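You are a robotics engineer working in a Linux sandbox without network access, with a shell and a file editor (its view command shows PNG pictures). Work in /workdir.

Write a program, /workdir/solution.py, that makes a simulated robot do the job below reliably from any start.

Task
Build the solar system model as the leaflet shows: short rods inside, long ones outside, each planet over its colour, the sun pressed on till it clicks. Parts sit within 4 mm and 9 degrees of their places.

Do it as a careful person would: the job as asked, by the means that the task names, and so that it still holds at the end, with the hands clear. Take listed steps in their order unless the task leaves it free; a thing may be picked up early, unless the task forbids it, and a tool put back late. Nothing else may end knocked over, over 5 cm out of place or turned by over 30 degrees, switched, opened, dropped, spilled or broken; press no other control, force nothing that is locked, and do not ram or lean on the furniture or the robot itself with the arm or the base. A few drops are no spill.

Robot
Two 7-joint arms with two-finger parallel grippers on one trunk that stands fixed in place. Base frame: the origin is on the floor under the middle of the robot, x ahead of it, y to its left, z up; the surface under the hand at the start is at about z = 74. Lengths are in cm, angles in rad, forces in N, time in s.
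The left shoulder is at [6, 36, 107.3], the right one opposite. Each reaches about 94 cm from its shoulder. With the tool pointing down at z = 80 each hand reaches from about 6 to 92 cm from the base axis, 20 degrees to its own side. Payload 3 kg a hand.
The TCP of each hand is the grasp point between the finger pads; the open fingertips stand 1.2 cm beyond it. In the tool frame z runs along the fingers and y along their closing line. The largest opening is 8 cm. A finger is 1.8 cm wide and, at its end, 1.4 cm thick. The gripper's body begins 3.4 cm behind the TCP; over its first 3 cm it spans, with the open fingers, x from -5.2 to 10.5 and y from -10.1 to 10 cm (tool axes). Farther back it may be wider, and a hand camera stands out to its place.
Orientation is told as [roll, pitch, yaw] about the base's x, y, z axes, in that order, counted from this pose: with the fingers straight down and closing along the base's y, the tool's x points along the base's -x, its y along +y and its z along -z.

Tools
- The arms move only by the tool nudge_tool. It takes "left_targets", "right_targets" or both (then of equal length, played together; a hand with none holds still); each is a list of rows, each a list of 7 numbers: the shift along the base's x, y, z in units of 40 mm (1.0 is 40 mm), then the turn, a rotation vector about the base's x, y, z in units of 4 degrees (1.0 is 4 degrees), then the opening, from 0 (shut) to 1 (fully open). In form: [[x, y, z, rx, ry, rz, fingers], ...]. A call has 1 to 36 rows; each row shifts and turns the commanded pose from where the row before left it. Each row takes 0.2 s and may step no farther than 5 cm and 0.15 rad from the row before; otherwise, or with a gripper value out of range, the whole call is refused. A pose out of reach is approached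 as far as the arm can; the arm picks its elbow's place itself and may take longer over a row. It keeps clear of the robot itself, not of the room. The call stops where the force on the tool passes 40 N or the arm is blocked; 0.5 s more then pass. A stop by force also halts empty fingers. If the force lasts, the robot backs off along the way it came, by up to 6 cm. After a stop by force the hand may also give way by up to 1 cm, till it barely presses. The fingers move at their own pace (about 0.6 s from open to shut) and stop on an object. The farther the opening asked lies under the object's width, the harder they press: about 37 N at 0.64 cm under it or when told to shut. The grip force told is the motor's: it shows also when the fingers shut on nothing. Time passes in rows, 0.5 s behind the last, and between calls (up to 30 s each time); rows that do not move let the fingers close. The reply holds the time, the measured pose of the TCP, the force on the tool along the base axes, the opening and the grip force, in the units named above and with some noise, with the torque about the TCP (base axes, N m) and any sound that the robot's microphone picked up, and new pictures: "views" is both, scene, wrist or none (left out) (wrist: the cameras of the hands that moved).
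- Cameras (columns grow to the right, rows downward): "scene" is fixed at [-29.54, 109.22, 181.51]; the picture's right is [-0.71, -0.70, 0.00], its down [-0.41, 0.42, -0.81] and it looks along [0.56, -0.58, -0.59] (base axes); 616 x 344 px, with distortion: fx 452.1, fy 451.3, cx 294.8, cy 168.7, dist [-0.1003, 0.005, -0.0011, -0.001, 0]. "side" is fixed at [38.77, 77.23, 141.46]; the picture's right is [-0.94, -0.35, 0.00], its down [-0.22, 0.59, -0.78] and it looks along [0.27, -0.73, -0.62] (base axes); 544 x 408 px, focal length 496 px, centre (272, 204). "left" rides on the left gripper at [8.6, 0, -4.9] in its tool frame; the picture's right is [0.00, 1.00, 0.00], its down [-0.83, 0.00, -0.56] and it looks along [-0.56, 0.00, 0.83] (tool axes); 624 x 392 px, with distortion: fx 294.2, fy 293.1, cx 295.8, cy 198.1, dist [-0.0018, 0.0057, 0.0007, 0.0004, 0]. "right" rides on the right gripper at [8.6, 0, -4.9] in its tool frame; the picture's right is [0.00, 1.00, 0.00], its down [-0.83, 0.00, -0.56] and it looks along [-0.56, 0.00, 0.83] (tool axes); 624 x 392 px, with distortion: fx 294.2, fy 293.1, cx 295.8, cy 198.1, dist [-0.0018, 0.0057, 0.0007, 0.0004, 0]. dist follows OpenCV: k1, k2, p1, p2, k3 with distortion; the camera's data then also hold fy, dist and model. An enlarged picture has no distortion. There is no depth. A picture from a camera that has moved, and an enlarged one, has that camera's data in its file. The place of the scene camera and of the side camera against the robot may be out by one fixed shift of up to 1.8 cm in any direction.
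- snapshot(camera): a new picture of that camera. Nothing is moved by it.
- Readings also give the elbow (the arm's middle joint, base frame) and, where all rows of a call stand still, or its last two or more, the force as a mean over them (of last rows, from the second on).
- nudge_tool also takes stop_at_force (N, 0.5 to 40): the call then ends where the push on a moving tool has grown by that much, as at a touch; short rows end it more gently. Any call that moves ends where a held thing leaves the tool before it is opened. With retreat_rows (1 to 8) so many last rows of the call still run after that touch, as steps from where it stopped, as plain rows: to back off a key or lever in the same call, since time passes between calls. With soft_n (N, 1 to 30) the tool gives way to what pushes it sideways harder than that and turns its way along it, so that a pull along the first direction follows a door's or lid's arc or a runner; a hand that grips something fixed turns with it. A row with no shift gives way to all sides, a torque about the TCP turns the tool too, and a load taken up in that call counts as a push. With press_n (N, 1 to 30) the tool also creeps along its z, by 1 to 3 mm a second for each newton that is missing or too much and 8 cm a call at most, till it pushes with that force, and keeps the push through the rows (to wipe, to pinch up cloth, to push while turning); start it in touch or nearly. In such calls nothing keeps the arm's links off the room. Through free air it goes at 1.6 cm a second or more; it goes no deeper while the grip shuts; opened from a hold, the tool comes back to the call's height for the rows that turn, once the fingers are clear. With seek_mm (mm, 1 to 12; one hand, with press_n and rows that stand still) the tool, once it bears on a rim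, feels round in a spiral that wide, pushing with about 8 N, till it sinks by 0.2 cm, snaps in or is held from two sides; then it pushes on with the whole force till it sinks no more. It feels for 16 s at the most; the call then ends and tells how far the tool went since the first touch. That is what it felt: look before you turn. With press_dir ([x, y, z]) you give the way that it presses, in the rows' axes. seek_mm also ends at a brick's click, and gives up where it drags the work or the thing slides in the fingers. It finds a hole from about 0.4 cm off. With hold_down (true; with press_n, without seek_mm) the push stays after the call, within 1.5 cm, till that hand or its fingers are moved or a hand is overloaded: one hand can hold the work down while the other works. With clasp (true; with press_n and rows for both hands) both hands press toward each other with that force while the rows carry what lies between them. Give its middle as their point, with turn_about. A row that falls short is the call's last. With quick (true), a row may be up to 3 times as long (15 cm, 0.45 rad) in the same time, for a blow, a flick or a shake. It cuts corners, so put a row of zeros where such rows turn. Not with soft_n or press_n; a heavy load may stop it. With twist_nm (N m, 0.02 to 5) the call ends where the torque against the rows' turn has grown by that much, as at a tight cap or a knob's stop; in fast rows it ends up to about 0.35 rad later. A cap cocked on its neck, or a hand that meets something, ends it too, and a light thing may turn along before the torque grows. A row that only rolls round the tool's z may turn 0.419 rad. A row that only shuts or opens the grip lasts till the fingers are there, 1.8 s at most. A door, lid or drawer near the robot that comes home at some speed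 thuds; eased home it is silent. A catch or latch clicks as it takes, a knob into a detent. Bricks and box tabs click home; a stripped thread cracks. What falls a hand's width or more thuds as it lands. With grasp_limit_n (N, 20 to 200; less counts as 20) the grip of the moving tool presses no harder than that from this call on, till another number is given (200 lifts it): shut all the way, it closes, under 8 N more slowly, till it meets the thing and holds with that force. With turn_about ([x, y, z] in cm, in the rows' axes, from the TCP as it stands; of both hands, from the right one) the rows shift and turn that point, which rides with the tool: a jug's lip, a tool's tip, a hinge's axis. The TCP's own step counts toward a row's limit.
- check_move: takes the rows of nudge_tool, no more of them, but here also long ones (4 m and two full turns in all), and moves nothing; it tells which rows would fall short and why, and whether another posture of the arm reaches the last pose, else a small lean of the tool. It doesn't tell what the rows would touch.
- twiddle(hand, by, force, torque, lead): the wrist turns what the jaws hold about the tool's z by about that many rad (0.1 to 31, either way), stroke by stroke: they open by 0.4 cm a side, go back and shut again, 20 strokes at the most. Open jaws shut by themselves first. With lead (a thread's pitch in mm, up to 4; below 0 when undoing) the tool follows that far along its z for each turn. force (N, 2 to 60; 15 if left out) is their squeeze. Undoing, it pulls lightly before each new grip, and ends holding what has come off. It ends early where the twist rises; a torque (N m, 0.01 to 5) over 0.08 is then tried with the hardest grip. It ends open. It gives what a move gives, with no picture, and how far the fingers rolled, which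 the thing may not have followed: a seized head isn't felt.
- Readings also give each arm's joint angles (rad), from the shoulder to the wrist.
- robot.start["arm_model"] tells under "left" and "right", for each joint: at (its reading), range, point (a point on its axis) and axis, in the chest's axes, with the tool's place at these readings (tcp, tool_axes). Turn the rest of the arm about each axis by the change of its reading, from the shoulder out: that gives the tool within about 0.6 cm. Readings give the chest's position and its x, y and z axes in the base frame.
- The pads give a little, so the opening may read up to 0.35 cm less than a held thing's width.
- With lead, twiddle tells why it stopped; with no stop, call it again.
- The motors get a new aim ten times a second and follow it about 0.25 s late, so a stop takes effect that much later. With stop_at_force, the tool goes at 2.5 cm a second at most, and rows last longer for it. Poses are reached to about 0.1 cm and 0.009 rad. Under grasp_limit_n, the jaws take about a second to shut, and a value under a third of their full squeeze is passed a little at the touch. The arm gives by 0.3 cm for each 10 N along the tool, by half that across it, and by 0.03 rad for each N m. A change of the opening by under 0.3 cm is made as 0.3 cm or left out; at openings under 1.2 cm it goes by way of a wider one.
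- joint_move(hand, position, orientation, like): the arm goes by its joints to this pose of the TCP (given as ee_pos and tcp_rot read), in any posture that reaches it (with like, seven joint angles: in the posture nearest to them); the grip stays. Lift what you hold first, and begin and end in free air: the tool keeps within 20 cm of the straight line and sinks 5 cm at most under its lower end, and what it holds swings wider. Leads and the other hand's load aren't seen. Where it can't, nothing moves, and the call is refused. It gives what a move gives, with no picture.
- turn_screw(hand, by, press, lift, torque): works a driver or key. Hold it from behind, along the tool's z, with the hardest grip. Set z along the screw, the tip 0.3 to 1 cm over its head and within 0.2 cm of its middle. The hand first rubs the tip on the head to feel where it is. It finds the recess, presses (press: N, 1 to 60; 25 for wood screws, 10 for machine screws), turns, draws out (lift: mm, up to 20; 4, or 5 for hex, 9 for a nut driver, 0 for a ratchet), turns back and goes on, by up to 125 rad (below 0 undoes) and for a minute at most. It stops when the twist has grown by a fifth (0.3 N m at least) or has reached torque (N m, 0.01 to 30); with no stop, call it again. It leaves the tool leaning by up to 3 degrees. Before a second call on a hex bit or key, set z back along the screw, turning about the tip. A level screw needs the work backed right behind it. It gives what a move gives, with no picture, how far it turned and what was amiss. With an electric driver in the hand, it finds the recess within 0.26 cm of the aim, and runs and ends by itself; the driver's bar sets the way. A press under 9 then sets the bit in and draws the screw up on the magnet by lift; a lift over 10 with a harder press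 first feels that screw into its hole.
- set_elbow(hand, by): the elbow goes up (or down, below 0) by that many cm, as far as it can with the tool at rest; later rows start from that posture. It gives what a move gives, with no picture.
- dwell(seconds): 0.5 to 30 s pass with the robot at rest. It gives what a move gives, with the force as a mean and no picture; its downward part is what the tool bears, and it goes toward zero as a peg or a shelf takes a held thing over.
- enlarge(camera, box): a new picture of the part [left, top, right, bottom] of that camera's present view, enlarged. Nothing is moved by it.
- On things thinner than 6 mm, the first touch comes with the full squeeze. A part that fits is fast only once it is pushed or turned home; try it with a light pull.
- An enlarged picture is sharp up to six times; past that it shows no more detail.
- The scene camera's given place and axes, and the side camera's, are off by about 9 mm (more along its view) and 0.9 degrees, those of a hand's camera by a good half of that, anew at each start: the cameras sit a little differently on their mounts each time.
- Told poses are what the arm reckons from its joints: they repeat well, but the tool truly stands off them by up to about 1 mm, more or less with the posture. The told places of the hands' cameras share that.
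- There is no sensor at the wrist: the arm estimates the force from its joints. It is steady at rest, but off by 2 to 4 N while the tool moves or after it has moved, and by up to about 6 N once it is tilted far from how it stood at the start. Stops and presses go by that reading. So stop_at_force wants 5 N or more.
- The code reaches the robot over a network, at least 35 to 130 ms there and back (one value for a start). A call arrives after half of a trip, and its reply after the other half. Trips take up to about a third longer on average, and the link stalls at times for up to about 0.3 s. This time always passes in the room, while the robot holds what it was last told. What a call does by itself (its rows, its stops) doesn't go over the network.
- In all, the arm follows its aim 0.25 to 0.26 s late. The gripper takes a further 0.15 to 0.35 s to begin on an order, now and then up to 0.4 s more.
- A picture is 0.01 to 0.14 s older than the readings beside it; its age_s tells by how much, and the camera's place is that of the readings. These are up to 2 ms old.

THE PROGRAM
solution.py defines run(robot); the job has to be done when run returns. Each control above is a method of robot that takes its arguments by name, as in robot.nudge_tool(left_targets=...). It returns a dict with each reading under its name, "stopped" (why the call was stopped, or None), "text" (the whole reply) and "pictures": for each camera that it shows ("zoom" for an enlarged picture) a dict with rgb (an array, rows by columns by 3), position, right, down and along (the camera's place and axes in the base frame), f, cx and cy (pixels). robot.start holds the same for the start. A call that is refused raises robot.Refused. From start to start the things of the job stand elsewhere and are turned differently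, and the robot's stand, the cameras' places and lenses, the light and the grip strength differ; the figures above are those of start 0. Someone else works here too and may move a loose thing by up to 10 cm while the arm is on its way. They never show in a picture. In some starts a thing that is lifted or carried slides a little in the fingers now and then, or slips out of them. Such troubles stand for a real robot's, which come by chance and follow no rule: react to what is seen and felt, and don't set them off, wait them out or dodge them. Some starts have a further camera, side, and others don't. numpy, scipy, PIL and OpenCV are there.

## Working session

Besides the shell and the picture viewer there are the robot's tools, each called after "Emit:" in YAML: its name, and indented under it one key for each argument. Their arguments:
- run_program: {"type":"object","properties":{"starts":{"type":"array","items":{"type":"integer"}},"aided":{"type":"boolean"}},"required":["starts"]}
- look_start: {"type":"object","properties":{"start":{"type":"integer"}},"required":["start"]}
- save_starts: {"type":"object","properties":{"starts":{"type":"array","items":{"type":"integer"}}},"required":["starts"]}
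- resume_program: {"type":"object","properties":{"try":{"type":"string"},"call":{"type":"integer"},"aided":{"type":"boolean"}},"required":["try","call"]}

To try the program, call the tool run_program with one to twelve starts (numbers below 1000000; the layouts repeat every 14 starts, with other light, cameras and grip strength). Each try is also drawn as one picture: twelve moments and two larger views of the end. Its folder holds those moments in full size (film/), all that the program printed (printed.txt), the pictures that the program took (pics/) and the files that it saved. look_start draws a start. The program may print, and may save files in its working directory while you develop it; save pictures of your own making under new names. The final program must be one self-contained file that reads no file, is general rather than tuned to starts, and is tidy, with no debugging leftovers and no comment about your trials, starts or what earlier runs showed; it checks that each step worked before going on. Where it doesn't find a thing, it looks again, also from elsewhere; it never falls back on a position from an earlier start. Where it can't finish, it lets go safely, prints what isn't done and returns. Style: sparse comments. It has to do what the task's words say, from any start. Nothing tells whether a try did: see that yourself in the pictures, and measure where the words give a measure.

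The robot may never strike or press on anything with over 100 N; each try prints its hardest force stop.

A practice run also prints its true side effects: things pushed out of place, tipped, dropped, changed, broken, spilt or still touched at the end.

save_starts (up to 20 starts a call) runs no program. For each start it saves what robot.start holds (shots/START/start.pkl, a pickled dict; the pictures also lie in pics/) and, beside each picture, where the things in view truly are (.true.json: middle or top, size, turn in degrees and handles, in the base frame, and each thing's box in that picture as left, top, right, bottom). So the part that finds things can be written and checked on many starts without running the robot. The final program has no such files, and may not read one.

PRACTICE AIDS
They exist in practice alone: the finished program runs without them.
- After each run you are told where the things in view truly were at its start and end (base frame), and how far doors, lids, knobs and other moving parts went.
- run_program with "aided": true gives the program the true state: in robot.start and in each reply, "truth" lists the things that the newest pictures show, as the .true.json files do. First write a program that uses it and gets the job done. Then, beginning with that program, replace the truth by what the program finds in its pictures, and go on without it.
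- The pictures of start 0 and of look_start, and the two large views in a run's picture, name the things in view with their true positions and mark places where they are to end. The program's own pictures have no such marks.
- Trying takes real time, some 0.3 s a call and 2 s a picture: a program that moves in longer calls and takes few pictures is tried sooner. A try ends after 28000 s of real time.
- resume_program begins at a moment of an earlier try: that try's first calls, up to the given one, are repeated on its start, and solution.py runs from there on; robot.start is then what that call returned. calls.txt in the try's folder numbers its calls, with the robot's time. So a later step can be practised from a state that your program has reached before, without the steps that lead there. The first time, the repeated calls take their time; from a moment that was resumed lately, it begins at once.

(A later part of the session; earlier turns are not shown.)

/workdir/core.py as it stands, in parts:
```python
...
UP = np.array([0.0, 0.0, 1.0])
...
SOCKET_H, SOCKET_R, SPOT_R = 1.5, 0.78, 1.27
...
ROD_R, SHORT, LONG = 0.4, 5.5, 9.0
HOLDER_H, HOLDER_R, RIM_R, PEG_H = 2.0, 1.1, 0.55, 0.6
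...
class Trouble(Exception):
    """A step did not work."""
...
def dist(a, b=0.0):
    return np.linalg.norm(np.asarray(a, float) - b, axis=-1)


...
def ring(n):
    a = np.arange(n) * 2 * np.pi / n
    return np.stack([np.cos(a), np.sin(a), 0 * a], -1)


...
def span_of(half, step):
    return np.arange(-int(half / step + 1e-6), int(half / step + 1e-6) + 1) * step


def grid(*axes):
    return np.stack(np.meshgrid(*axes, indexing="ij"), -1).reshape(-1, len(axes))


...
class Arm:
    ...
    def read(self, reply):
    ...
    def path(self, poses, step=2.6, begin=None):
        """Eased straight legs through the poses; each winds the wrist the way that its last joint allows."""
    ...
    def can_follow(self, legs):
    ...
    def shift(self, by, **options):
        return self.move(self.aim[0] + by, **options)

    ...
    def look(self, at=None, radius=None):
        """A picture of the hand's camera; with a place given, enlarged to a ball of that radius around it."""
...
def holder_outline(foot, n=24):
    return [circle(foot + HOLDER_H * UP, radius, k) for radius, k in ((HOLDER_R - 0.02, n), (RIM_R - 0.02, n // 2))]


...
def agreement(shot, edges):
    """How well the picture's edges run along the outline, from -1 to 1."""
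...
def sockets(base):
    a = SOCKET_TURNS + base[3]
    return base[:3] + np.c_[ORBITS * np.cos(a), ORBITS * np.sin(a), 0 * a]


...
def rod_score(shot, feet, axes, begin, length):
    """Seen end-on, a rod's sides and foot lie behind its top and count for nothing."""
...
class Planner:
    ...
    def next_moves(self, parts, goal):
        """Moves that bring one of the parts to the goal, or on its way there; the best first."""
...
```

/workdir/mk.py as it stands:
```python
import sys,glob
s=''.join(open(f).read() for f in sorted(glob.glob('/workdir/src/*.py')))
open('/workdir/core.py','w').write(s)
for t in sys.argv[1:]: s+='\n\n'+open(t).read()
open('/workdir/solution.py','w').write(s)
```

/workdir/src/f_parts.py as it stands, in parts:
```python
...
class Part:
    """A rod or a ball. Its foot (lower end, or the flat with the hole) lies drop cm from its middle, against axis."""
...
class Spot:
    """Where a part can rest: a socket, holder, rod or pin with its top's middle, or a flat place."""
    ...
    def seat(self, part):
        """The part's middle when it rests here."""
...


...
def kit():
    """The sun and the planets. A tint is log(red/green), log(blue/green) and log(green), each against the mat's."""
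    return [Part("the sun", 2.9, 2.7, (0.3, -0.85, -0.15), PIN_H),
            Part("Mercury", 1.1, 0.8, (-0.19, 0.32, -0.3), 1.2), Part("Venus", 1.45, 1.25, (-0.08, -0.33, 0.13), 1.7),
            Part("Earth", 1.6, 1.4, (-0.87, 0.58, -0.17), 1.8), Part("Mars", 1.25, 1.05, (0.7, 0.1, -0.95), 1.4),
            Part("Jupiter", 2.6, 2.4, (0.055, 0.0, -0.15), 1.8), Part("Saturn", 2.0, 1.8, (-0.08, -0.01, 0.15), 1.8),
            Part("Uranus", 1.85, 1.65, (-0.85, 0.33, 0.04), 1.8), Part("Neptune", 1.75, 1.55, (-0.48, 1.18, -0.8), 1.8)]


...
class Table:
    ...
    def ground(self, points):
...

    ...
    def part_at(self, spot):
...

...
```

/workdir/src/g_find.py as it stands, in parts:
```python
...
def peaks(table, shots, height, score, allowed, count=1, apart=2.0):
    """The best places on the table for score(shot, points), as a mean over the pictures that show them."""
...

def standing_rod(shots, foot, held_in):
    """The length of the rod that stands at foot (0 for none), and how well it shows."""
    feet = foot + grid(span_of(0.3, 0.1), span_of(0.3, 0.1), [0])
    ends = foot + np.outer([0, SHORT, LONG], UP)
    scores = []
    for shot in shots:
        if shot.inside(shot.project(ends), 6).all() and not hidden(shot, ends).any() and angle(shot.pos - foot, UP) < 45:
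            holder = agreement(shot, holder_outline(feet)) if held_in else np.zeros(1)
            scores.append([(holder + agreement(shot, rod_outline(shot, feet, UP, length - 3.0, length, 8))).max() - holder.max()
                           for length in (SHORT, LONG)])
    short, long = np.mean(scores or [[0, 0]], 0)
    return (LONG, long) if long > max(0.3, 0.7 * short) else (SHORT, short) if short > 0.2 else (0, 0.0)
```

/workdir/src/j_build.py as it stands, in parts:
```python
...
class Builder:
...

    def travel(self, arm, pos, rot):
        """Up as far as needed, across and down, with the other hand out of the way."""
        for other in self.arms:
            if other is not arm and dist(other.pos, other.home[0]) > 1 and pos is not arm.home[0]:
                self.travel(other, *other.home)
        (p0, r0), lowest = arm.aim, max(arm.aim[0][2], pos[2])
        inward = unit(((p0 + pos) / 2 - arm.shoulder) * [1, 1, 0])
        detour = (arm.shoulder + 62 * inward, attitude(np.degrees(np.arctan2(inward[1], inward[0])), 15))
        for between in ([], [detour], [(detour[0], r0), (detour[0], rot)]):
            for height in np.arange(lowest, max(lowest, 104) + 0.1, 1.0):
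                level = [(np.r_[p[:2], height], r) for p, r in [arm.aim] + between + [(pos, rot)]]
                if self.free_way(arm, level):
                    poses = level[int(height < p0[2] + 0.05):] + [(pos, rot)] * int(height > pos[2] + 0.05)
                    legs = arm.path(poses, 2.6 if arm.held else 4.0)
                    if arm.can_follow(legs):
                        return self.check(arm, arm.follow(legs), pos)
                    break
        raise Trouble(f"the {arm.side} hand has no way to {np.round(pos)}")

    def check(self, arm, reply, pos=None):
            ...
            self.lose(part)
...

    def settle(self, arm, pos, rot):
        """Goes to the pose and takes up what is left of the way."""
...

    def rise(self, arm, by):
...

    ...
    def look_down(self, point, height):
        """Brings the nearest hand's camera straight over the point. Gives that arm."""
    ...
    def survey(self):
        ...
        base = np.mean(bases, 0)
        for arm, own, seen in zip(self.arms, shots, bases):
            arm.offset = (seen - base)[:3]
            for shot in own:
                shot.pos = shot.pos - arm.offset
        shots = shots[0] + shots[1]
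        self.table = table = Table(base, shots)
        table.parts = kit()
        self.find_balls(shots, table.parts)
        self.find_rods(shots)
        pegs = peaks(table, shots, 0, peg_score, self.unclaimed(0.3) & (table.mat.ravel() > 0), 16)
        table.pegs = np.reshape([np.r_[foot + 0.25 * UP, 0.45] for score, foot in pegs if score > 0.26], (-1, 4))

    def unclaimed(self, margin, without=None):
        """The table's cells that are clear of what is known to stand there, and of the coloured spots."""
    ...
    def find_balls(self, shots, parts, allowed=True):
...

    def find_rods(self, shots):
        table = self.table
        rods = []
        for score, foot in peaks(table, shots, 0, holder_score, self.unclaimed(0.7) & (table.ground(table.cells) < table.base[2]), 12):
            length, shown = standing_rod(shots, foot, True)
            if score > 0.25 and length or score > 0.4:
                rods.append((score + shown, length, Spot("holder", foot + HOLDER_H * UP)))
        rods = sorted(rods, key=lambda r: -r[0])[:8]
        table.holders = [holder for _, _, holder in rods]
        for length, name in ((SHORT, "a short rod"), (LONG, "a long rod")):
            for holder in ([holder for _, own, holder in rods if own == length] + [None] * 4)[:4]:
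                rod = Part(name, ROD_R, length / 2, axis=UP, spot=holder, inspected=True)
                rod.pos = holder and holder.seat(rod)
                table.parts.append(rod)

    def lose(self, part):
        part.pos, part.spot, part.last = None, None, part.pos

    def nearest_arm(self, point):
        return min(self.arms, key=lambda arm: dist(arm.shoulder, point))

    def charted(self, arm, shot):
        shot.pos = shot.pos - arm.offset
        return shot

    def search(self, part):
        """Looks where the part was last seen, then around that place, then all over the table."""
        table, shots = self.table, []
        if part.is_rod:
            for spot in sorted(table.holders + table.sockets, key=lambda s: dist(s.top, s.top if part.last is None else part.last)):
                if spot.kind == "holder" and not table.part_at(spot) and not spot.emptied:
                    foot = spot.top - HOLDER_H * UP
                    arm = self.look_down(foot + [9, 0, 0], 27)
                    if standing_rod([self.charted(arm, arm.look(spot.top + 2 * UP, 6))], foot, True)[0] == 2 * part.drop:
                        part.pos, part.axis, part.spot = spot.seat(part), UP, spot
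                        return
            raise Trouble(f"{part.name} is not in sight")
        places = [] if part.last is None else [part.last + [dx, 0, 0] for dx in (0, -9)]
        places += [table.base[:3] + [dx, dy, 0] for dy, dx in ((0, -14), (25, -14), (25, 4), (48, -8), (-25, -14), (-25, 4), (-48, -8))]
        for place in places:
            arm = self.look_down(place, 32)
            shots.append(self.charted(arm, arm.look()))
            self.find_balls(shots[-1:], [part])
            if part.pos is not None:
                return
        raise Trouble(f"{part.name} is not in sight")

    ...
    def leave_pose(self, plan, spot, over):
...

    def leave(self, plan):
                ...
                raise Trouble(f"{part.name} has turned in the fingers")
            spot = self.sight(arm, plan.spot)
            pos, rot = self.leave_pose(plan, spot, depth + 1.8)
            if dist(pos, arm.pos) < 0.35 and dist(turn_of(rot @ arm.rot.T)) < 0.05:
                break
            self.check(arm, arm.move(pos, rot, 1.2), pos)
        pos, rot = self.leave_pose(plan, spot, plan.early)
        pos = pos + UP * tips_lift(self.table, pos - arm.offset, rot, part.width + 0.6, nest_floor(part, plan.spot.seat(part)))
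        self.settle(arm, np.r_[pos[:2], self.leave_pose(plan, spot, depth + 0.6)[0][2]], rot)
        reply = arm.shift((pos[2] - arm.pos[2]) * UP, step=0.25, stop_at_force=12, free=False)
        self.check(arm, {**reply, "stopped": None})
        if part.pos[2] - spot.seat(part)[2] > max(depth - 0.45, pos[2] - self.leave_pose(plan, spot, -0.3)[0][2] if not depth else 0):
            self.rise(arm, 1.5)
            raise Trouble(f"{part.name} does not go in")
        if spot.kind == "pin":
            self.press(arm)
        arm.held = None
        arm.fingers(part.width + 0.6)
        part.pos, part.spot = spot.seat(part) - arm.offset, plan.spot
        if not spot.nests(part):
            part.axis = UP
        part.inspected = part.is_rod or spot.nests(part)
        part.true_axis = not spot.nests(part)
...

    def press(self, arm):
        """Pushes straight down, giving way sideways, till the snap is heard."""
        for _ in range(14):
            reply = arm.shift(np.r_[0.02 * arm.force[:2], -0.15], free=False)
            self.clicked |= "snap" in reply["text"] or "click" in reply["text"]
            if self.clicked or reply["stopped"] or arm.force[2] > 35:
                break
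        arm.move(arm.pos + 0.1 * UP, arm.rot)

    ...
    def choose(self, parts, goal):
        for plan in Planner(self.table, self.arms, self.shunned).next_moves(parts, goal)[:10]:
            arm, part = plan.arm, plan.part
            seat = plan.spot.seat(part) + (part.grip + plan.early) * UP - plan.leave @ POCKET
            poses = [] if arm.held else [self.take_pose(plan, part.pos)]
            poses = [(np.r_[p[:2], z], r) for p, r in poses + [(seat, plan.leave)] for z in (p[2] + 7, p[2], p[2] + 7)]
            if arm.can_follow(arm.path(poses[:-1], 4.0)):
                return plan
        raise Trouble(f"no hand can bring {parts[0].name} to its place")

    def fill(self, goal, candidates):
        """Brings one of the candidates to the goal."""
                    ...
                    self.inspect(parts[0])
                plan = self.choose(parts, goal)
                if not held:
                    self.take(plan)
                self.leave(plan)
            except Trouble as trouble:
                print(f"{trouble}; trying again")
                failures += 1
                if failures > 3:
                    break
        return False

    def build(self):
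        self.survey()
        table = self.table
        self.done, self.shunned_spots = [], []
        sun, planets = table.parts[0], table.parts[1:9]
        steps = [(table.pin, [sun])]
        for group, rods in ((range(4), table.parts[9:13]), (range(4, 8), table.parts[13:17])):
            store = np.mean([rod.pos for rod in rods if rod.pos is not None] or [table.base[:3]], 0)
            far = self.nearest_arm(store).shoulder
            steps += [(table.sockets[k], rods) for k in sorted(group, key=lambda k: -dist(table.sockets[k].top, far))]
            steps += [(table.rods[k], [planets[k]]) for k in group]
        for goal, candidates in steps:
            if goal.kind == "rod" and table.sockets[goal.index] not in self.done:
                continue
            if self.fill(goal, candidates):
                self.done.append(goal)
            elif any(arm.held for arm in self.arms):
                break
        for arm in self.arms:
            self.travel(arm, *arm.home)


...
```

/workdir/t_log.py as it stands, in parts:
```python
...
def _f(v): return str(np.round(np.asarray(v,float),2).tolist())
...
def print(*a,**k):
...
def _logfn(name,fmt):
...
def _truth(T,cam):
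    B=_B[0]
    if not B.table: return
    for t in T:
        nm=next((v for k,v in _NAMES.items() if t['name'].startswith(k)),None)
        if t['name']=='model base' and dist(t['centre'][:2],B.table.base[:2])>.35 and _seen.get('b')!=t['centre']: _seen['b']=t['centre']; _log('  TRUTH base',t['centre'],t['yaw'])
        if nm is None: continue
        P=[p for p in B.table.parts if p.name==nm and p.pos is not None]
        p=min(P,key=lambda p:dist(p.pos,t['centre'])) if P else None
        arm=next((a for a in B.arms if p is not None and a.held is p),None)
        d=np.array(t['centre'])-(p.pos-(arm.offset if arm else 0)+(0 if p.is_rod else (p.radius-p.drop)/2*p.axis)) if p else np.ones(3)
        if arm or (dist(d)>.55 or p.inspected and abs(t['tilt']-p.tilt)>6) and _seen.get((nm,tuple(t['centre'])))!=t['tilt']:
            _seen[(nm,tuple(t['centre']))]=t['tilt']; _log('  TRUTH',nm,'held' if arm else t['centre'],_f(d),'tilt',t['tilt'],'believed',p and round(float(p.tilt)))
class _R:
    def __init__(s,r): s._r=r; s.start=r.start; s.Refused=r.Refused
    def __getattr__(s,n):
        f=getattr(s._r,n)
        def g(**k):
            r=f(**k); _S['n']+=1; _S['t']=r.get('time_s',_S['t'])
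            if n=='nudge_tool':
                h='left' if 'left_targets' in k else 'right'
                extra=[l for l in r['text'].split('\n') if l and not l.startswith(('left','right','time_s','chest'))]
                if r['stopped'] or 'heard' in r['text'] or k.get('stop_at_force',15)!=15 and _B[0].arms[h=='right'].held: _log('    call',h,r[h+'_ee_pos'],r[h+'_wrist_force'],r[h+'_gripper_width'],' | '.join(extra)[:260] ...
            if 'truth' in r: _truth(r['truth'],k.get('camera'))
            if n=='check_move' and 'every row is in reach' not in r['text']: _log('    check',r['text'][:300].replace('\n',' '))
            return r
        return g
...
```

View /tmp/m.png

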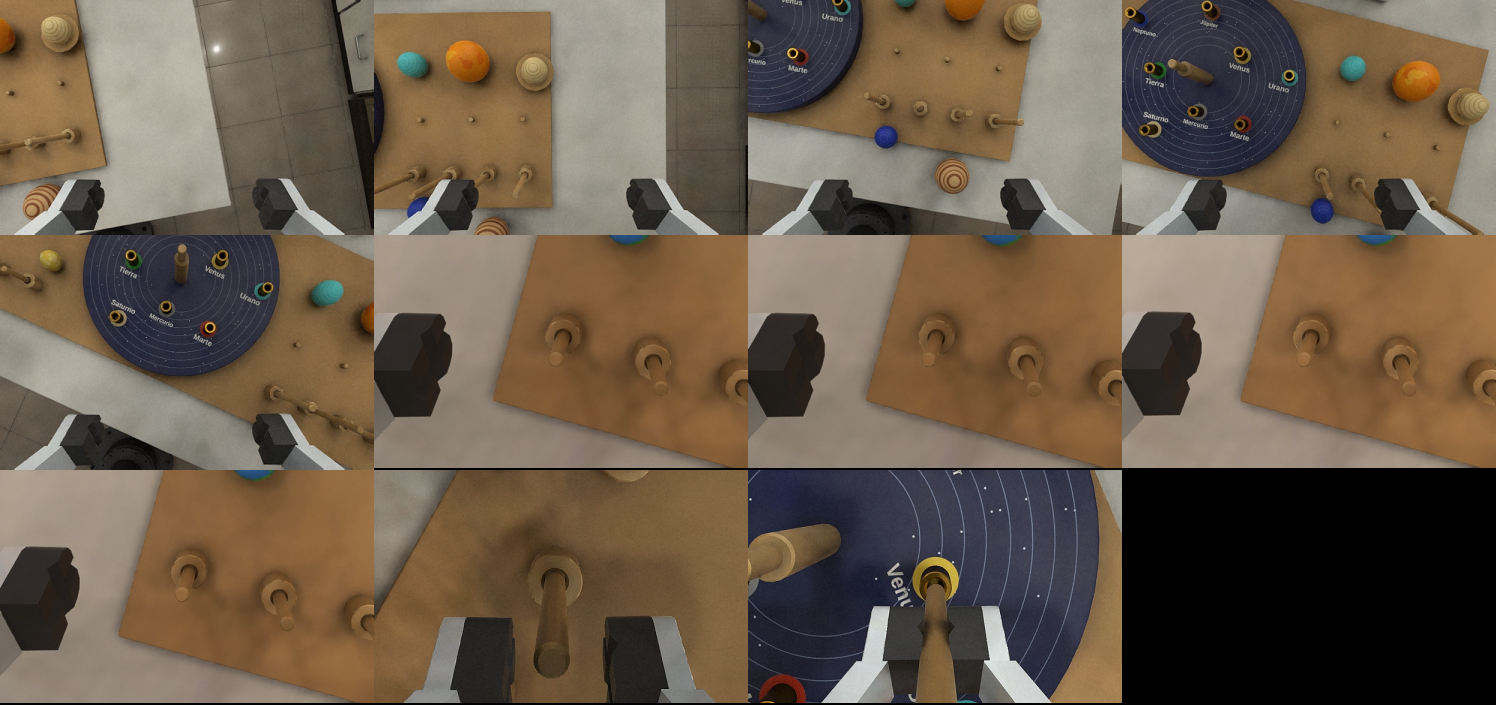

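```bash
cd /workdir && python3 - <<'E'
p='src/j_build.py'; s=open(p).read()
def rep(a,b,new):
    global s
    i=s.index(a); j=s.index(b,i); s=s[:i]+new+s[j:]
rep('    def find_rods(','    def lose(self','''    def find_rods(self, shots):
        table = self.table
        allowed = self.unclaimed(0.7) & (table.ground(table.cells) < table.base[2])
        feet = [foot for score, foot in peaks(table, shots, 0, holder_score, allowed, 11) if score > 0.2]
        for batch in [feet[:8]] + [[foot] for foot in feet[8:]]:
            for foot in sorted(batch, key=lambda foot: foot[1]) if len(table.holders) < 8 else []:
                holder = Spot("holder", foot + HOLDER_H * UP)
                if self.read_spot(holder):
                    table.holders.append(holder)

    def read_spot(self, spot, way=(11, 0, 0)):
        """Looks at a holder or socket at a slant and notes the rod in it. Tells whether the spot is there."""
        foot = spot.top - (HOLDER_H if spot.kind == "holder" else SOCKET_H) * UP
        arm = self.look_down(foot + way, 27)
        shot = self.charted(arm, arm.look(foot + 4.5 * UP, 4.0))
        if spot.kind == "holder":
            foot, score = measure_holder(shot, foot)
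            if score < 0.3:
                return False
            spot.top = foot + HOLDER_H * UP
        length = standing_rod(shot, foot)
        for rod in self.table.parts:
            if rod.is_rod and rod.pos is None and 2 * rod.drop == length:
                rod.pos, rod.axis, rod.spot = spot.seat(rod), UP, spot
                break
        return True

''')
rep('''            for spot in sorted(table.holders + table.sockets''','''            raise Trouble(f"{part.name} is not in sight")''','''            near = table.base[:3] if part.last is None else part.last
            for spot in sorted(table.holders + table.sockets, key=lambda s: dist(s.top, near)):
                if not table.part_at(spot) and (dist(spot.top[:2], near[:2]) < 3 or spot.kind == "holder" and not spot.emptied):
                    self.read_spot(spot, (-11, 0, 0))
                    if part.pos is not None:
                        return
''')
s=s.replace('''            if goal.kind == "rod" and table.sockets[goal.index] not in self.done:
                continue
            if self.fill(goal, candidates):
                self.done.append(goal)
            elif any(arm.held for arm in self.arms):
                break
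''','''            if not self.fill(goal, candidates):
                break
            self.done.append(goal)
''').replace("if failures > 3:","if failures > 5:")
open(p,'w').write(s)
p='src/g_find.py'; s=open(p).read()
s=s[:s.index('def standing_rod')]+'''def measure_holder(shot, foot):
    feet = foot + grid(span_of(0.7, 0.04), span_of(0.7, 0.04), [0])
    score = agreement(shot, holder_outline(feet))
    return feet[score.argmax()], score.max()


def standing_rod(shot, foot):
    """The length of the rod that stands at foot, or 0."""
    feet = foot + grid(span_of(0.3, 0.05), span_of(0.3, 0.05), [0])
    short, long = (rod_score(shot, feet, UP, length - 3.0, length).max() for length in (SHORT, LONG))
    return 0 if max(short, long) < 0.33 else LONG if long > 0.8 * short else SHORT
'''
open(p,'w').write(s)
p='src/f_parts.py'; s=open(p).read()
s=s.replace('''Part("Neptune", 1.75, 1.55, (-0.48, 1.18, -0.8), 1.8)]''','''Part("Neptune", 1.75, 1.55, (-0.48, 1.18, -0.8), 1.8),
            *(Part(name, ROD_R, length / 2, inspected=True) for name, length in [("a short rod", SHORT)] * 4 + [("a long rod", LONG)] * 4)]''').replace("The sun and the planets.","The sun, the planets and the rods.")
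open(p,'w').write(s)
s=open('src/j_build.py').read().replace("self.find_balls(shots, table.parts)","self.find_balls(shots, table.parts[:9])"); open('src/j_build.py','w').write(s)
s=open('t_log.py').read().replace("class _R:",'''_logfn('measure_holder',lambda r,s,f:f'{_f(r[0])} {_f(r[0]-f)} {r[1]:.2f}')
_logfn('standing_rod',lambda r,s,f:f'{r} '+_f([rod_score(s,f+grid(span_of(0.3, 0.05), span_of(0.3, 0.05), [0]),UP,l-3,l).max() for l in (SHORT,LONG)]))
class _R:''').replace("' | '.join(extra)[:260]","' | '.join(extra)[:80]").replace("if not B.table: return","if not B.table or not hasattr(B,'done'): return").replace("if arm or (dist","if arm and cam or not arm and (dist")
open('t_log.py','w').write(s)
E
python3 mk.py t_log.py && python3 -c "import core"
```

```text
(no output)
```

Emit:
run_program:
  starts: [0]
  aided: true

```text
start 0: the program ran to its end; ended at 197 s after 183 calls; force stops 0; side effects: none; picture: runs/020_start0/film.png
truly, at the start (base frame, cm): model base middle [78.5, 6.0, 79.2], turned -90.0 degrees; short rod middle [68.5, 44.5, 77.3], turned -90.0 degrees; grey planet middle [85.5, 25.4, 75.6], turned -20.0 degrees; short rod middle [68.5, 38.7, 77.3], turned -90.0 degrees; yellow planet middle [72.8, 25.4, 75.9], turned 97.0 degrees; short rod middle [68.5, 32.9, 77.3], turned -90.0 degrees; blue and green planet middle [76.6, 42.5, 76.1], turned 91.0 degrees; short rod middle [68.5, 27.1, 77.3], turned -90.0 degrees; red planet middle [56.2, 35.1, 75.1], turned 43.0 degrees; long rod middle [68.5, -14.5, 79.1], turned -90.0 degrees; striped brown planet middle [59.3, -26.7, 76.5], turned -116.0 degrees; long rod middle [68.5, -20.3, 79.1], turned -90.0 degrees; ringed planet middle [84.3, -33.5, 76.5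], turned 36.0 degrees; long rod middle [68.5, -26.1, 79.1], turned -90.0 degrees; teal planet middle [85.5, -15.0, 76.4], turned -90.0 degrees; long rod middle [68.5, -31.9, 79.1], turned -90.0 degrees
truly, at the end (base frame, cm): model base middle [78.5, 6.0, 79.2], turned -90.0 degrees; short rod middle [68.5, 44.5, 77.3], turned -90.0 degrees; grey planet middle [85.5, 25.4, 75.6], turned -20.0 degrees; short rod middle [68.5, 38.7, 77.3], turned -90.0 degrees; yellow planet middle [72.8, 25.4, 75.9], turned 97.0 degrees; short rod middle [68.5, 32.9, 77.3], turned -90.0 degrees; blue and green planet middle [76.6, 42.5, 76.1], turned 91.0 degrees; short rod middle [83.2, 1.7, 79.1], turned -56.0 degrees; red planet middle [56.2, 35.1, 75.1], turned 43.0 degrees; long rod middle [68.5, -14.5, 79.1], turned -90.0 degrees; striped brown planet middle [59.3, -26.7, 76.5], turned -116.0 degrees; long rod middle [68.5, -20.3, 79.1], turned -90.0 degrees; ringed planet middle [84.3, -33.5, 76.5], turned 36.0 degrees; long rod middle [68.5, -26.1, 79.1], turned -90.0 degrees; teal planet middle [85.5, -15.0, 76.4], turned -90.0 degrees; long rod middle [68.5, -31.9, 79.1], turned -90.0 degrees
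cpu 33
[167s #127] PRINT no hand can bring a short rod to its place; trying again
[167s #137] PRINT no hand can bring a short rod to its place; trying again
[167s #147] PRINT no hand can bring a short rod to its place; trying again
[167s #157] PRINT no hand can bring a short rod to its place; trying again
[167s #167] PRINT no hand can bring a short rod to its place; trying again
[167s #177] PRINT no hand can bring a short rod to its place; trying again
```

```bash
cd /workdir; cat runs/020*/log.txt | tail -n +11 | grep -v 'axis_of None\|fit_base' | cut -c1-170 | head -150
```

```text
[54s #27]     measure_holder [68.73, -31.97, 74.55] [0.0, 0.0, 0.0] 0.59
[54s #27]     standing_rod 9.0 [0.43, 0.53]
[56s #30]     measure_holder [68.77, -20.29, 74.55] [0.04, -0.12, 0.0] 0.67
[56s #30]     standing_rod 9.0 [0.37, 0.57]
[58s #33]     measure_holder [68.73, -14.49, 74.55] [0.0, -0.12, 0.0] 0.65
[58s #33]     standing_rod 9.0 [0.52, 0.83]
[65s #38]     measure_holder [68.69, 27.11, 74.55] [0.16, 0.08, 0.0] 0.72
[65s #38]     standing_rod 5.5 [0.69, 0.09]
[67s #41]     measure_holder [68.69, 32.91, 74.55] [0.16, -0.12, 0.0] 0.70
[67s #41]     standing_rod 5.5 [0.67, 0.15]
[68s #44]     measure_holder [68.65, 38.67, 74.55] [0.12, -0.16, 0.0] 0.64
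[68s #44]     standing_rod 5.5 [0.65, 0.14]
[70s #47]     measure_holder [80.53, 38.91, 74.55] [0.6, 0.08, 0.0] 0.14
[72s #50]     measure_holder [68.65, 44.55, 74.55] [0.12, 0.12, 0.0] 0.72
[72s #50]     standing_rod 5.5 [0.6, 0.09]
[78s #55]     measure_holder [68.73, -26.13, 74.55] [0.0, 0.04, 0.0] 0.69
[78s #55]     standing_rod 9.0 [0.46, 0.53]
[78s #55] SURVEY [78.53, 6.03, 76.35, 0.0] ['[0.06, -0.19, 0.0]', '[-0.06, 0.19, -0.0]'] 7 []
[81s #58]     measure_ball the sun [-0.15, -0.04, -0.03] 0.98
[81s #59] PLAN the sun [85.58, -24.01, 77.25] tilt 0 right pin None [78.53, 6.03, 83.85] -53/25 -7/25 early 0.00 cost 4.2
[85s #62]     measure_ball the sun [-0.03, 0.01, -0.01] 0.96
[94s #67]   took 5.59 [-0.04, 0.0, 0.36] [0.43, -0.0, -0.9]
[99s #70]     measure_ball the sun [-0.0, -0.01, 0.1] 0.88
[99s #70]   held [0.0, 0.01, 0.27] [0.43, -0.0, -0.9]
[99s #71]   sight [0.01, -0.08, 0.03]
[104s #74]     call right [78.4, 6.16, 86.57] [0.3, 0.1, 0.9] 5.59 stopped in row 9 (right hand): the force on the tool changed by as much as was a
[105s #75] PRINT the sun does not go in; trying again
[105s #76] PLAN the sun [78.53, 6.13, 87.86] tilt 0 right pin None [78.53, 6.03, 83.85] -7/25 15/25 early 0.00 cost 1.0
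[108s #79]     measure_ball the sun [-0.0, 0.0, 0.02] 0.87
[108s #79]   held [0.01, 0.01, 0.25] [0.43, -0.0, -0.9]
[108s #80]   sight [0.01, -0.05, 0.04]
[113s #82]     call right [78.39, 6.18, 85.0] [0.1, 0.1, 3.6] 5.59 
[124s #92]     call right [78.33, 6.14, 84.83] [0.6, -0.3, 22.1] 5.59 heard: snap
[129s #96]     measure_ball the sun [-0.01, 0.0, 0.03] 0.98
[129s #96] PRINT    seated the sun [-0.01  0.    0.03] 0.0
[129s #97] PLAN a short rod [68.69, 27.11, 77.3] tilt 0 right socket 1 [83.25, 1.71, 77.85] 38/45 75/45 early 0.15 cost 7.8
[135s #100]     measure_rod [-0.16, -0.03, -0.02] tilt 0.0 0.56
[145s #106]   took 0.7 [-1.48, 0.01, 1.82] [0.71, -0.0, -0.71]
[159s #111]   TRUTH a short rod held [0.0, 0.0, 0.1] tilt 0 believed 0
[159s #111]   held [-1.48, 0.01, 1.82] [0.71, -0.0, -0.71]
[159s #112]   TRUTH a short rod held [0.0, 0.0, 0.1] tilt 0 believed 0
[159s #112]   sight [-0.0, -0.04, 0.04]
[163s #114]     call right [83.19, 1.6, 81.62] [-0.7, -0.1, 2.5] 0.7 
[167s #117]     measure_rod [0.04, 0.0, -0.01] tilt 0.0 0.69
[167s #117] PRINT    seated a short rod [ 0.04  0.   -0.01] 0.0
[167s #118]     check left hand would fall short: row 26, 27, 28, 29, 30, 31, 32 (row 26: the arm would meet the other arm; short by 3.3 cm and 0.07 rad; no clear posture
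[167s #119]     check left hand would fall short: row 26, 27, 28, 29, 30, 31, 32 (row 26: the arm would meet the other arm; short by 1.6 cm and 0.035 rad; no clear postur
[167s #120]     check left hand would fall short: row 27, 28, 29, 30, 31, 32 (row 27: the arm would meet the other arm; short by 2.3 cm and 0.07 rad; no clear posture rea
[167s #121]     check left hand would fall short: row 25, 26, 27, 28, 29, 30, 31, 32 (row 25: the arm would meet the other arm; short by 2.0 cm and 0.035 rad; no clear po
[167s #122]     check left hand would fall short: row 27, 28, 29, 30, 31, 32 (row 27: the arm would meet the other arm; short by 2.6 cm and 0.087 rad; no clear posture re
[167s #123]     check left hand would fall short: row 27, 28, 29, 30, 31, 32 (row 27: the arm would meet the other arm; short by 4.8 cm and 0.0 rad; no clear posture reac
[167s #124]     check left hand would fall short: row 25, 26, 27, 28, 29, 30, 31, 32 (row 25: the arm would meet the other arm; short by 3.6 cm and 0.07 rad; no clear pos
[167s #125]     check left hand would fall short: row 24, 25, 26 (row 24: the arm would meet the other arm; short by 2.0 cm and 0.017 rad; no clear posture reaches the la
[167s #126]     check left hand would fall short: row 27, 28, 29, 30, 31, 32 (row 27: the arm would meet the other arm; short by 2.9 cm and 0.0 rad; no clear posture reac
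[167s #127]     check left hand would fall short: row 24, 25, 26 (row 24: the arm would meet the other arm; short by 2.0 cm and 0.017 rad; no clear posture reaches the la
[167s #127] PRINT no hand can bring a short rod to its place; trying again
[167s #128]     check left hand would fall short: row 26, 27, 28, 29, 30, 31, 32 (row 26: the arm would meet the other arm; short by 3.3 cm and 0.07 rad; no clear posture
[167s #129]     check left hand would fall short: row 26, 27, 28, 29, 30, 31, 32 (row 26: the arm would meet the other arm; short by 1.6 cm and 0.035 rad; no clear postur
[167s #130]     check left hand would fall short: row 27, 28, 29, 30, 31, 32 (row 27: the arm would meet the other arm; short by 2.3 cm and 0.07 rad; no clear posture rea
[167s #131]     check left hand would fall short: row 25, 26, 27, 28, 29, 30, 31, 32 (row 25: the arm would meet the other arm; short by 2.0 cm and 0.035 rad; no clear po
[167s #132]     check left hand would fall short: row 27, 28, 29, 30, 31, 32 (row 27: the arm would meet the other arm; short by 2.6 cm and 0.087 rad; no clear posture re
[167s #133]     check left hand would fall short: row 27, 28, 29, 30, 31, 32 (row 27: the arm would meet the other arm; short by 4.8 cm and 0.0 rad; no clear posture reac
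[167s #134]     check left hand would fall short: row 25, 26, 27, 28, 29, 30, 31, 32 (row 25: the arm would meet the other arm; short by 3.6 cm and 0.07 rad; no clear pos
[167s #135]     check left hand would fall short: row 24, 25, 26 (row 24: the arm would meet the other arm; short by 2.0 cm and 0.017 rad; no clear posture reaches the la
[167s #136]     check left hand would fall short: row 27, 28, 29, 30, 31, 32 (row 27: the arm would meet the other arm; short by 2.9 cm and 0.0 rad; no clear posture reac
[167s #137]     check left hand would fall short: row 24, 25, 26 (row 24: the arm would meet the other arm; short by 2.0 cm and 0.017 rad; no clear posture reaches the la
[167s #137] PRINT no hand can bring a short rod to its place; trying again
[167s #138]     check left hand would fall short: row 26, 27, 28, 29, 30, 31, 32 (row 26: the arm would meet the other arm; short by 3.3 cm and 0.07 rad; no clear posture
[167s #139]     check left hand would fall short: row 26, 27, 28, 29, 30, 31, 32 (row 26: the arm would meet the other arm; short by 1.6 cm and 0.035 rad; no clear postur
[167s #140]     check left hand would fall short: row 27, 28, 29, 30, 31, 32 (row 27: the arm would meet the other arm; short by 2.3 cm and 0.07 rad; no clear posture rea
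[167s #141]     check left hand would fall short: row 25, 26, 27, 28, 29, 30, 31, 32 (row 25: the arm would meet the other arm; short by 2.0 cm and 0.035 rad; no clear po
[167s #142]     check left hand would fall short: row 27, 28, 29, 30, 31, 32 (row 27: the arm would meet the other arm; short by 2.6 cm and 0.087 rad; no clear posture re
[167s #143]     check left hand would fall short: row 27, 28, 29, 30, 31, 32 (row 27: the arm would meet the other arm; short by 4.8 cm and 0.0 rad; no clear posture reac
[167s #144]     check left hand would fall short: row 25, 26, 27, 28, 29, 30, 31, 32 (row 25: the arm would meet the other arm; short by 3.6 cm and 0.07 rad; no clear pos
[167s #145]     check left hand would fall short: row 24, 25, 26 (row 24: the arm would meet the other arm; short by 2.0 cm and 0.017 rad; no clear posture reaches the la
[167s #146]     check left hand would fall short: row 27, 28, 29, 30, 31, 32 (row 27: the arm would meet the other arm; short by 2.9 cm and 0.0 rad; no clear posture reac
[167s #147]     check left hand would fall short: row 24, 25, 26 (row 24: the arm would meet the other arm; short by 2.0 cm and 0.017 rad; no clear posture reaches the la
[167s #147] PRINT no hand can bring a short rod to its place; trying again
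[167s #148]     check left hand would fall short: row 26, 27, 28, 29, 30, 31, 32 (row 26: the arm would meet the other arm; short by 3.3 cm and 0.07 rad; no clear posture
[167s #149]     check left hand would fall short: row 26, 27, 28, 29, 30, 31, 32 (row 26: the arm would meet the other arm; short by 1.6 cm and 0.035 rad; no clear postur
[167s #150]     check left hand would fall short: row 27, 28, 29, 30, 31, 32 (row 27: the arm would meet the other arm; short by 2.3 cm and 0.07 rad; no clear posture rea
[167s #151]     check left hand would fall short: row 25, 26, 27, 28, 29, 30, 31, 32 (row 25: the arm would meet the other arm; short by 2.0 cm and 0.035 rad; no clear po
[167s #152]     check left hand would fall short: row 27, 28, 29, 30, 31, 32 (row 27: the arm would meet the other arm; short by 2.6 cm and 0.087 rad; no clear posture re
[167s #153]     check left hand would fall short: row 27, 28, 29, 30, 31, 32 (row 27: the arm would meet the other arm; short by 4.8 cm and 0.0 rad; no clear posture reac
[167s #154]     check left hand would fall short: row 25, 26, 27, 28, 29, 30, 31, 32 (row 25: the arm would meet the other arm; short by 3.6 cm and 0.07 rad; no clear pos
[167s #155]     check left hand would fall short: row 24, 25, 26 (row 24: the arm would meet the other arm; short by 2.0 cm and 0.017 rad; no clear posture reaches the la
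[167s #156]     check left hand would fall short: row 27, 28, 29, 30, 31, 32 (row 27: the arm would meet the other arm; short by 2.9 cm and 0.0 rad; no clear posture reac
[167s #157]     check left hand would fall short: row 24, 25, 26 (row 24: the arm would meet the other arm; short by 2.0 cm and 0.017 rad; no clear posture reaches the la
[167s #157] PRINT no hand can bring a short rod to its place; trying again
[167s #158]     check left hand would fall short: row 26, 27, 28, 29, 30, 31, 32 (row 26: the arm would meet the other arm; short by 3.3 cm and 0.07 rad; no clear posture
[167s #159]     check left hand would fall short: row 26, 27, 28, 29, 30, 31, 32 (row 26: the arm would meet the other arm; short by 1.6 cm and 0.035 rad; no clear postur
[167s #160]     check left hand would fall short: row 27, 28, 29, 30, 31, 32 (row 27: the arm would meet the other arm; short by 2.3 cm and 0.07 rad; no clear posture rea
[167s #161]     check left hand would fall short: row 25, 26, 27, 28, 29, 30, 31, 32 (row 25: the arm would meet the other arm; short by 2.0 cm and 0.035 rad; no clear po
[167s #162]     check left hand would fall short: row 27, 28, 29, 30, 31, 32 (row 27: the arm would meet the other arm; short by 2.6 cm and 0.087 rad; no clear posture re
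[167s #163]     check left hand would fall short: row 27, 28, 29, 30, 31, 32 (row 27: the arm would meet the other arm; short by 4.8 cm and 0.0 rad; no clear posture reac
[167s #164]     check left hand would fall short: row 25, 26, 27, 28, 29, 30, 31, 32 (row 25: the arm would meet the other arm; short by 3.6 cm and 0.07 rad; no clear pos
[167s #165]     check left hand would fall short: row 24, 25, 26 (row 24: the arm would meet the other arm; short by 2.0 cm and 0.017 rad; no clear posture reaches the la
[167s #166]     check left hand would fall short: row 27, 28, 29, 30, 31, 32 (row 27: the arm would meet the other arm; short by 2.9 cm and 0.0 rad; no clear posture reac
[167s #167]     check left hand would fall short: row 24, 25, 26 (row 24: the arm would meet the other arm; short by 2.0 cm and 0.017 rad; no clear posture reaches the la
[167s #167] PRINT no hand can bring a short rod to its place; trying again
[167s #168]     check left hand would fall short: row 26, 27, 28, 29, 30, 31, 32 (row 26: the arm would meet the other arm; short by 3.3 cm and 0.07 rad; no clear posture
[167s #169]     check left hand would fall short: row 26, 27, 28, 29, 30, 31, 32 (row 26: the arm would meet the other arm; short by 1.6 cm and 0.035 rad; no clear postur
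[167s #170]     check left hand would fall short: row 27, 28, 29, 30, 31, 32 (row 27: the arm would meet the other arm; short by 2.3 cm and 0.07 rad; no clear posture rea
[167s #171]     check left hand would fall short: row 25, 26, 27, 28, 29, 30, 31, 32 (row 25: the arm would meet the other arm; short by 2.0 cm and 0.035 rad; no clear po
[167s #172]     check left hand would fall short: row 27, 28, 29, 30, 31, 32 (row 27: the arm would meet the other arm; short by 2.6 cm and 0.087 rad; no clear posture re
[167s #173]     check left hand would fall short: row 27, 28, 29, 30, 31, 32 (row 27: the arm would meet the other arm; short by 4.8 cm and 0.0 rad; no clear posture reac
[167s #174]     check left hand would fall short: row 25, 26, 27, 28, 29, 30, 31, 32 (row 25: the arm would meet the other arm; short by 3.6 cm and 0.07 rad; no clear pos
[167s #175]     check left hand would fall short: row 24, 25, 26 (row 24: the arm would meet the other arm; short by 2.0 cm and 0.017 rad; no clear posture reaches the la
[167s #176]     check left hand would fall short: row 27, 28, 29, 30, 31, 32 (row 27: the arm would meet the other arm; short by 2.9 cm and 0.0 rad; no clear posture reac
[167s #177]     check left hand would fall short: row 24, 25, 26 (row 24: the arm would meet the other arm; short by 2.0 cm and 0.017 rad; no clear posture reaches the la
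[167s #177] PRINT no hand can bring a short rod to its place; trying again
```

```bash
cd /workdir && python3 - <<'E'
p='src/j_build.py'; s=open(p).read()
def rep(a,b,new):
    global s
    i=s.index(a); j=s.index(b,i); s=s[:i]+new+s[j:]
rep('''    def travel(self''','''        (p0, r0), lowest''','''    def make_room(self, arm):
        for other in self.arms:
            if other is not arm and dist(other.pos, other.home[0]) > 1:
                self.travel(other, *other.home)

    def travel(self, arm, pos, rot):
        """Up as far as needed, across and down, with the other hand out of the way."""
        if pos is not arm.home[0]:
            self.make_room(arm)
''')
s=s.replace('''            if arm.can_follow(arm.path(poses[:-1], 4.0)):''','''            self.make_room(arm)
            if arm.can_follow(arm.path(poses[:-1], 4.0)):''').replace("next_moves(parts, goal)[:10]","next_moves(parts, goal)[:6]")
rep('''        self.settle(arm, np.r_[pos[:2], self.leave_pose''','''        if spot.kind == "pin":''','''        self.lower(arm, pos, rot, self.leave_pose(plan, spot, depth)[0][2], depth > 0)
''')
s=s.replace('''    def press(self, arm):''','''    def lower(self, arm, pos, rot, mouth, guided):
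        """Lowers the held part to pos. Where it lands on the rim, at the height mouth, it feels around for the hole."""
        for off in np.r_[[np.zeros(3)], 0.14 * ring(4), 0.28 * ring(6)] if guided else [0]:
            self.settle(arm, np.r_[(pos + off)[:2], mouth + 0.5], rot)
            reply = arm.shift((pos[2] - arm.pos[2]) * UP, step=0.22, stop_at_force=12, free=False)
            self.check(arm, {"stopped": None})
            if arm.pos[2] < (mouth - 0.4 if guided else pos[2] + 0.4):
                return
            self.rise(arm, 0.5)
        self.rise(arm, 1.3)
        raise Trouble(f"{arm.held.name} does not go down")

    def press(self, arm):''')
s=s.replace("np.r_[0.02 * arm.force[:2], -0.15]","np.r_[0.02 * arm.force[:2], -0.25 if arm.force[2] < 17 else -0.15]")
open(p,'w').write(s)
p='src/g_find.py'; s=open(p).read()
s=s.replace("return 0 if max(short, long) < 0.33 else LONG if long > 0.8 * short else SHORT","return LONG if long > max(0.3, 0.6 * short) else SHORT if short > 0.33 else 0")
open(p,'w').write(s)
E
cat > lg.py <<'E'
"""python3 lg.py RUN [all|from-to]: compact log; by default only plans and anomalies"""
import sys,glob,re
for f in sorted(glob.glob(f'/workdir/runs/{sys.argv[1]}*/log.txt')):
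    print('==',f.split('/')[3]); last=None; mode=sys.argv[2] if len(sys.argv)>2 else ''
    for l in open(f).read().split('\n'):
        m=re.match(r'\[(\d+)s #(\d+)\] *(.*)',l)
        if not m:
            if l: print(l[:160])
            continue
        n,t=int(m[2]),m[3]; nums=[float(x) for x in re.findall(r'-?\d+\.?\d*',t)]
        if '-' in mode:
            a,b=map(int,mode.split('-'))
            if not a<=n<=b or t=='axis_of None': continue
        elif mode!='all':
            k=t.split()[0]
            if k in('took','held','fit_base','measure_holder','standing_rod'): continue
            if k=='PLAN' and mode!='p' and re.search(r'(Mercury|Venus|Earth|Mars|Jupiter|Saturn|Uranus|Neptune).* rod \d|rod .* socket|sun.* pin',t): continue
            if k=='axis_of' and (not nums or nums[1]<3): continue
            if k=='sight' and max(map(abs,nums))<.2: continue
            if k=='call' and 'stopped' not in t and 'heard' not in t: continue
            if k in('measure_ball','measure_rod') and max(map(abs,nums[:3]))<.35 and nums[-1]>.55: continue
            if 'seated' in t and max(map(abs,nums[:3]))<.2 and nums[3]<5: continue
            if k=='TRUTH' and 'held' in t and max(map(abs,nums[:3]))<.25 and abs(nums[3]-nums[4])<3: continue
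        key=re.sub(r'[-\d.]+','',t)[:40]
        if key==last and t.startswith(('check','TRUTH')): continue
        last=key; print(f'#{n}',t.replace(', ',',').replace('the force on the tool changed by as much as was a','')[:150])
E
python3 mk.py t_log.py && python3 -c "import core"
```

```text
(no output)
```

Emit:
run_program:
  starts: [0,1,7]
  aided: true

```text
start 0: the program ran to its end; ended at 382 s after 258 calls; force stops 0; side effects: solar venus is still touched; picture: runs/021_start0/film.png
truly, at the start (base frame, cm): model base middle [78.5, 6.0, 79.2], turned -90.0 degrees; short rod middle [68.5, 44.5, 77.3], turned -90.0 degrees; grey planet middle [85.5, 25.4, 75.6], turned -20.0 degrees; short rod middle [68.5, 38.7, 77.3], turned -90.0 degrees; yellow planet middle [72.8, 25.4, 75.9], turned 97.0 degrees; short rod middle [68.5, 32.9, 77.3], turned -90.0 degrees; blue and green planet middle [76.6, 42.5, 76.1], turned 91.0 degrees; short rod middle [68.5, 27.1, 77.3], turned -90.0 degrees; red planet middle [56.2, 35.1, 75.1], turned 43.0 degrees; long rod middle [68.5, -14.5, 79.1], turned -90.0 degrees; striped brown planet middle [59.3, -26.7, 76.5], turned -116.0 degrees; long rod middle [68.5, -20.3, 79.1], turned -90.0 degrees; ringed planet middle [84.3, -33.5, 76.5], turned 36.0 degrees; long rod middle [68.5, -26.1, 79.1], turned -90.0 degrees; teal planet middle [85.5, -15.0, 76.4], turned -90.0 degrees; long rod middle [68.5, -31.9, 79.1], turned -90.0 degrees
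truly, at the end (base frame, cm): model base middle [78.5, 6.0, 79.2], turned -90.0 degrees; short rod middle [77.8, 13.6, 79.1], turned -95.0 degrees; grey planet middle [73.3, 6.1, 81.6], turned -7.0 degrees; short rod middle [73.3, 6.1, 79.1], turned -101.0 degrees; yellow planet middle [68.0, 49.8, 96.1], turned -48.0 degrees; short rod middle [73.2, -1.0, 79.1], turned -128.0 degrees; blue and green planet middle [76.6, 42.5, 76.1], turned 91.0 degrees; short rod middle [83.2, 1.7, 79.1], turned -55.0 degrees; red planet middle [56.2, 35.1, 75.1], turned 43.0 degrees; long rod middle [68.5, -14.5, 79.1], turned -90.0 degrees; striped brown planet middle [59.3, -26.7, 76.5], turned -116.0 degrees; long rod middle [68.5, -20.3, 79.1], turned -90.0 degrees; ringed planet middle [84.3, -33.5, 76.5], turned 36.0 degrees; long rod middle [68.5, -26.1, 79.1], turned -90.0 degrees; teal planet middle [85.5, -15.0, 76.4], turned -90.0 degrees; long rod middle [68.5, -31.9, 79.1], turned -90.0 degrees
cpu 34
[366s #234] PRINT Venus does not show in the fingers; trying again
[368s #238] PRINT Venus does not show in the fingers; trying again
[369s #242] PRINT Venus does not show in the fingers; trying again
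[371s #246] PRINT Venus does not show in the fingers; trying again
[372s #250] PRINT Venus does not show in the fingers; trying again
[374s #254] PRINT Venus does not show in the fingers; trying again

start 1: the program ran to its end; ended at 440 s after 286 calls; force stops 0; side effects: solar venus is still touched; picture: runs/021_start1/film.png
truly, at the start (base frame, cm): model base middle [78.5, 6.0, 79.2], turned -90.0 degrees; short rod middle [68.5, 44.5, 77.3], turned -90.0 degrees; grey planet middle [72.2, 39.8, 75.6], turned -142.0 degrees; short rod middle [68.5, 38.7, 77.3], turned -90.0 degrees; yellow planet middle [86.3, 33.4, 75.9], turned -53.0 degrees; short rod middle [68.5, 32.9, 77.3], turned -90.0 degrees; blue and green planet middle [58.0, 23.6, 75.5], turned 164.0 degrees; short rod middle [68.5, 27.1, 77.3], turned -90.0 degrees; red planet middle [59.5, 32.9, 75.1], turned -64.0 degrees; long rod middle [68.5, -14.5, 79.1], turned -90.0 degrees; striped brown planet middle [73.7, -17.5, 77.1], turned -122.0 degrees; long rod middle [68.5, -20.3, 79.1], turned -90.0 degrees; ringed planet middle [85.7, -32.6, 76.5], turned 63.0 degrees; long rod middle [68.5, -26.1, 79.1], turned -90.0 degrees; teal planet middle [85.5, -15.0, 76.4], turned -90.0 degrees; long rod middle [68.5, -31.9, 79.1], turned -90.0 degrees
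truly, at the end (base frame, cm): model base middle [78.5, 6.0, 79.2], turned -90.0 degrees; short rod middle [77.8, 13.6, 79.1], turned -90.0 degrees; grey planet middle [73.2, 5.5, 82.4], turned -145.0 degrees; short rod middle [73.3, 5.9, 79.2], turned -103.0 degrees; yellow planet middle [68.0, 50.0, 95.8], turned 154.0 degrees; short rod middle [73.2, -1.0, 79.1], turned -128.0 degrees; blue and green planet middle [58.0, 23.6, 75.5], turned 164.0 degrees; short rod middle [83.2, 1.7, 79.1], turned -60.0 degrees; red planet middle [59.5, 32.9, 75.1], turned -64.0 degrees; long rod middle [68.5, -14.5, 79.1], turned -90.0 degrees; striped brown planet middle [73.7, -17.5, 77.1], turned -122.0 degrees; long rod middle [68.5, -20.3, 79.1], turned -90.0 degrees; ringed planet middle [85.7, -32.6, 76.5], turned 63.0 degrees; long rod middle [68.5, -26.1, 79.1], turned -90.0 degrees; teal planet middle [85.5, -15.0, 76.4], turned -90.0 degrees; long rod middle [68.5, -31.9, 79.1], turned -90.0 degrees
cpu 33
[422s #262] PRINT Venus does not show in the fingers; trying again
[424s #266] PRINT Venus does not show in the fingers; trying again
[426s #270] PRINT Venus does not show in the fingers; trying again
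[428s #274] PRINT Venus does not show in the fingers; trying again
[430s #278] PRINT Venus does not show in the fingers; trying again
[432s #282] PRINT Venus does not show in the fingers; trying again

start 7: the program ran to its end; ended at 411 s after 264 calls; force stops 0; side effects: none; picture: runs/021_start7/film.png
truly, at the start (base frame, cm): model base middle [78.5, 1.0, 79.2], turned -90.0 degrees; short rod middle [68.5, 39.5, 77.3], turned -90.0 degrees; grey planet middle [76.2, 34.5, 75.6], turned 51.0 degrees; short rod middle [68.5, 33.7, 77.3], turned -90.0 degrees; yellow planet middle [72.6, 19.2, 75.9], turned 70.0 degrees; short rod middle [68.5, 27.9, 77.3], turned -90.0 degrees; blue and green planet middle [81.9, 32.3, 76.1], turned -111.0 degrees; short rod middle [68.5, 22.1, 77.3], turned -90.0 degrees; red planet middle [58.3, 34.9, 75.1], turned 152.0 degrees; long rod middle [68.5, -19.5, 79.1], turned -90.0 degrees; striped brown planet middle [73.6, -19.2, 77.1], turned -157.0 degrees; long rod middle [68.5, -25.3, 79.1], turned -90.0 degrees; ringed planet middle [62.9, -39.3, 76.5], turned 150.0 degrees; long rod middle [68.5, -31.1, 79.1], turned -90.0 degrees; teal planet middle [85.5, -20.0, 76.4], turned -90.0 degrees; long rod middle [68.5, -36.9, 79.1], turned -90.0 degrees
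truly, at the end (base frame, cm): model base middle [78.5, 1.1, 79.2], turned -90.0 degrees; short rod middle [77.9, 8.6, 79.1], turned -80.0 degrees; grey planet middle [73.3, 1.0, 81.6], turned 29.0 degrees; short rod middle [73.3, 1.0, 79.1], turned -100.0 degrees; yellow planet middle [72.6, 19.2, 75.9], turned 70.0 degrees; short rod middle [73.2, -5.9, 79.1], turned -151.0 degrees; blue and green planet middle [81.9, 32.3, 76.1], turned -111.0 degrees; short rod middle [83.2, -3.3, 79.1], turned -38.0 degrees; red planet middle [58.3, 34.9, 75.1], turned 152.0 degrees; long rod middle [68.5, -19.5, 79.1], turned -90.0 degrees; striped brown planet middle [73.6, -19.2, 77.1], turned -157.0 degrees; long rod middle [68.5, -25.3, 79.1], turned -90.0 degrees; ringed planet middle [62.9, -39.3, 76.5], turned 150.0 degrees; long rod middle [68.5, -31.1, 79.1], turned -90.0 degrees; teal planet middle [85.5, -20.0, 76.4], turned -90.0 degrees; long rod middle [68.5, -36.9, 79.1], turned -90.0 degrees
cpu 30
[368s #215] PRINT Mercury is not where it was; trying again
[377s #224] PRINT Mercury is not where it was; trying again
[384s #233] PRINT Mercury is not where it was; trying again
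[391s #242] PRINT Mercury is not where it was; trying again
[398s #251] PRINT Mercury is not where it was; trying again
[406s #260] PRINT Mercury is not where it was; trying again
```

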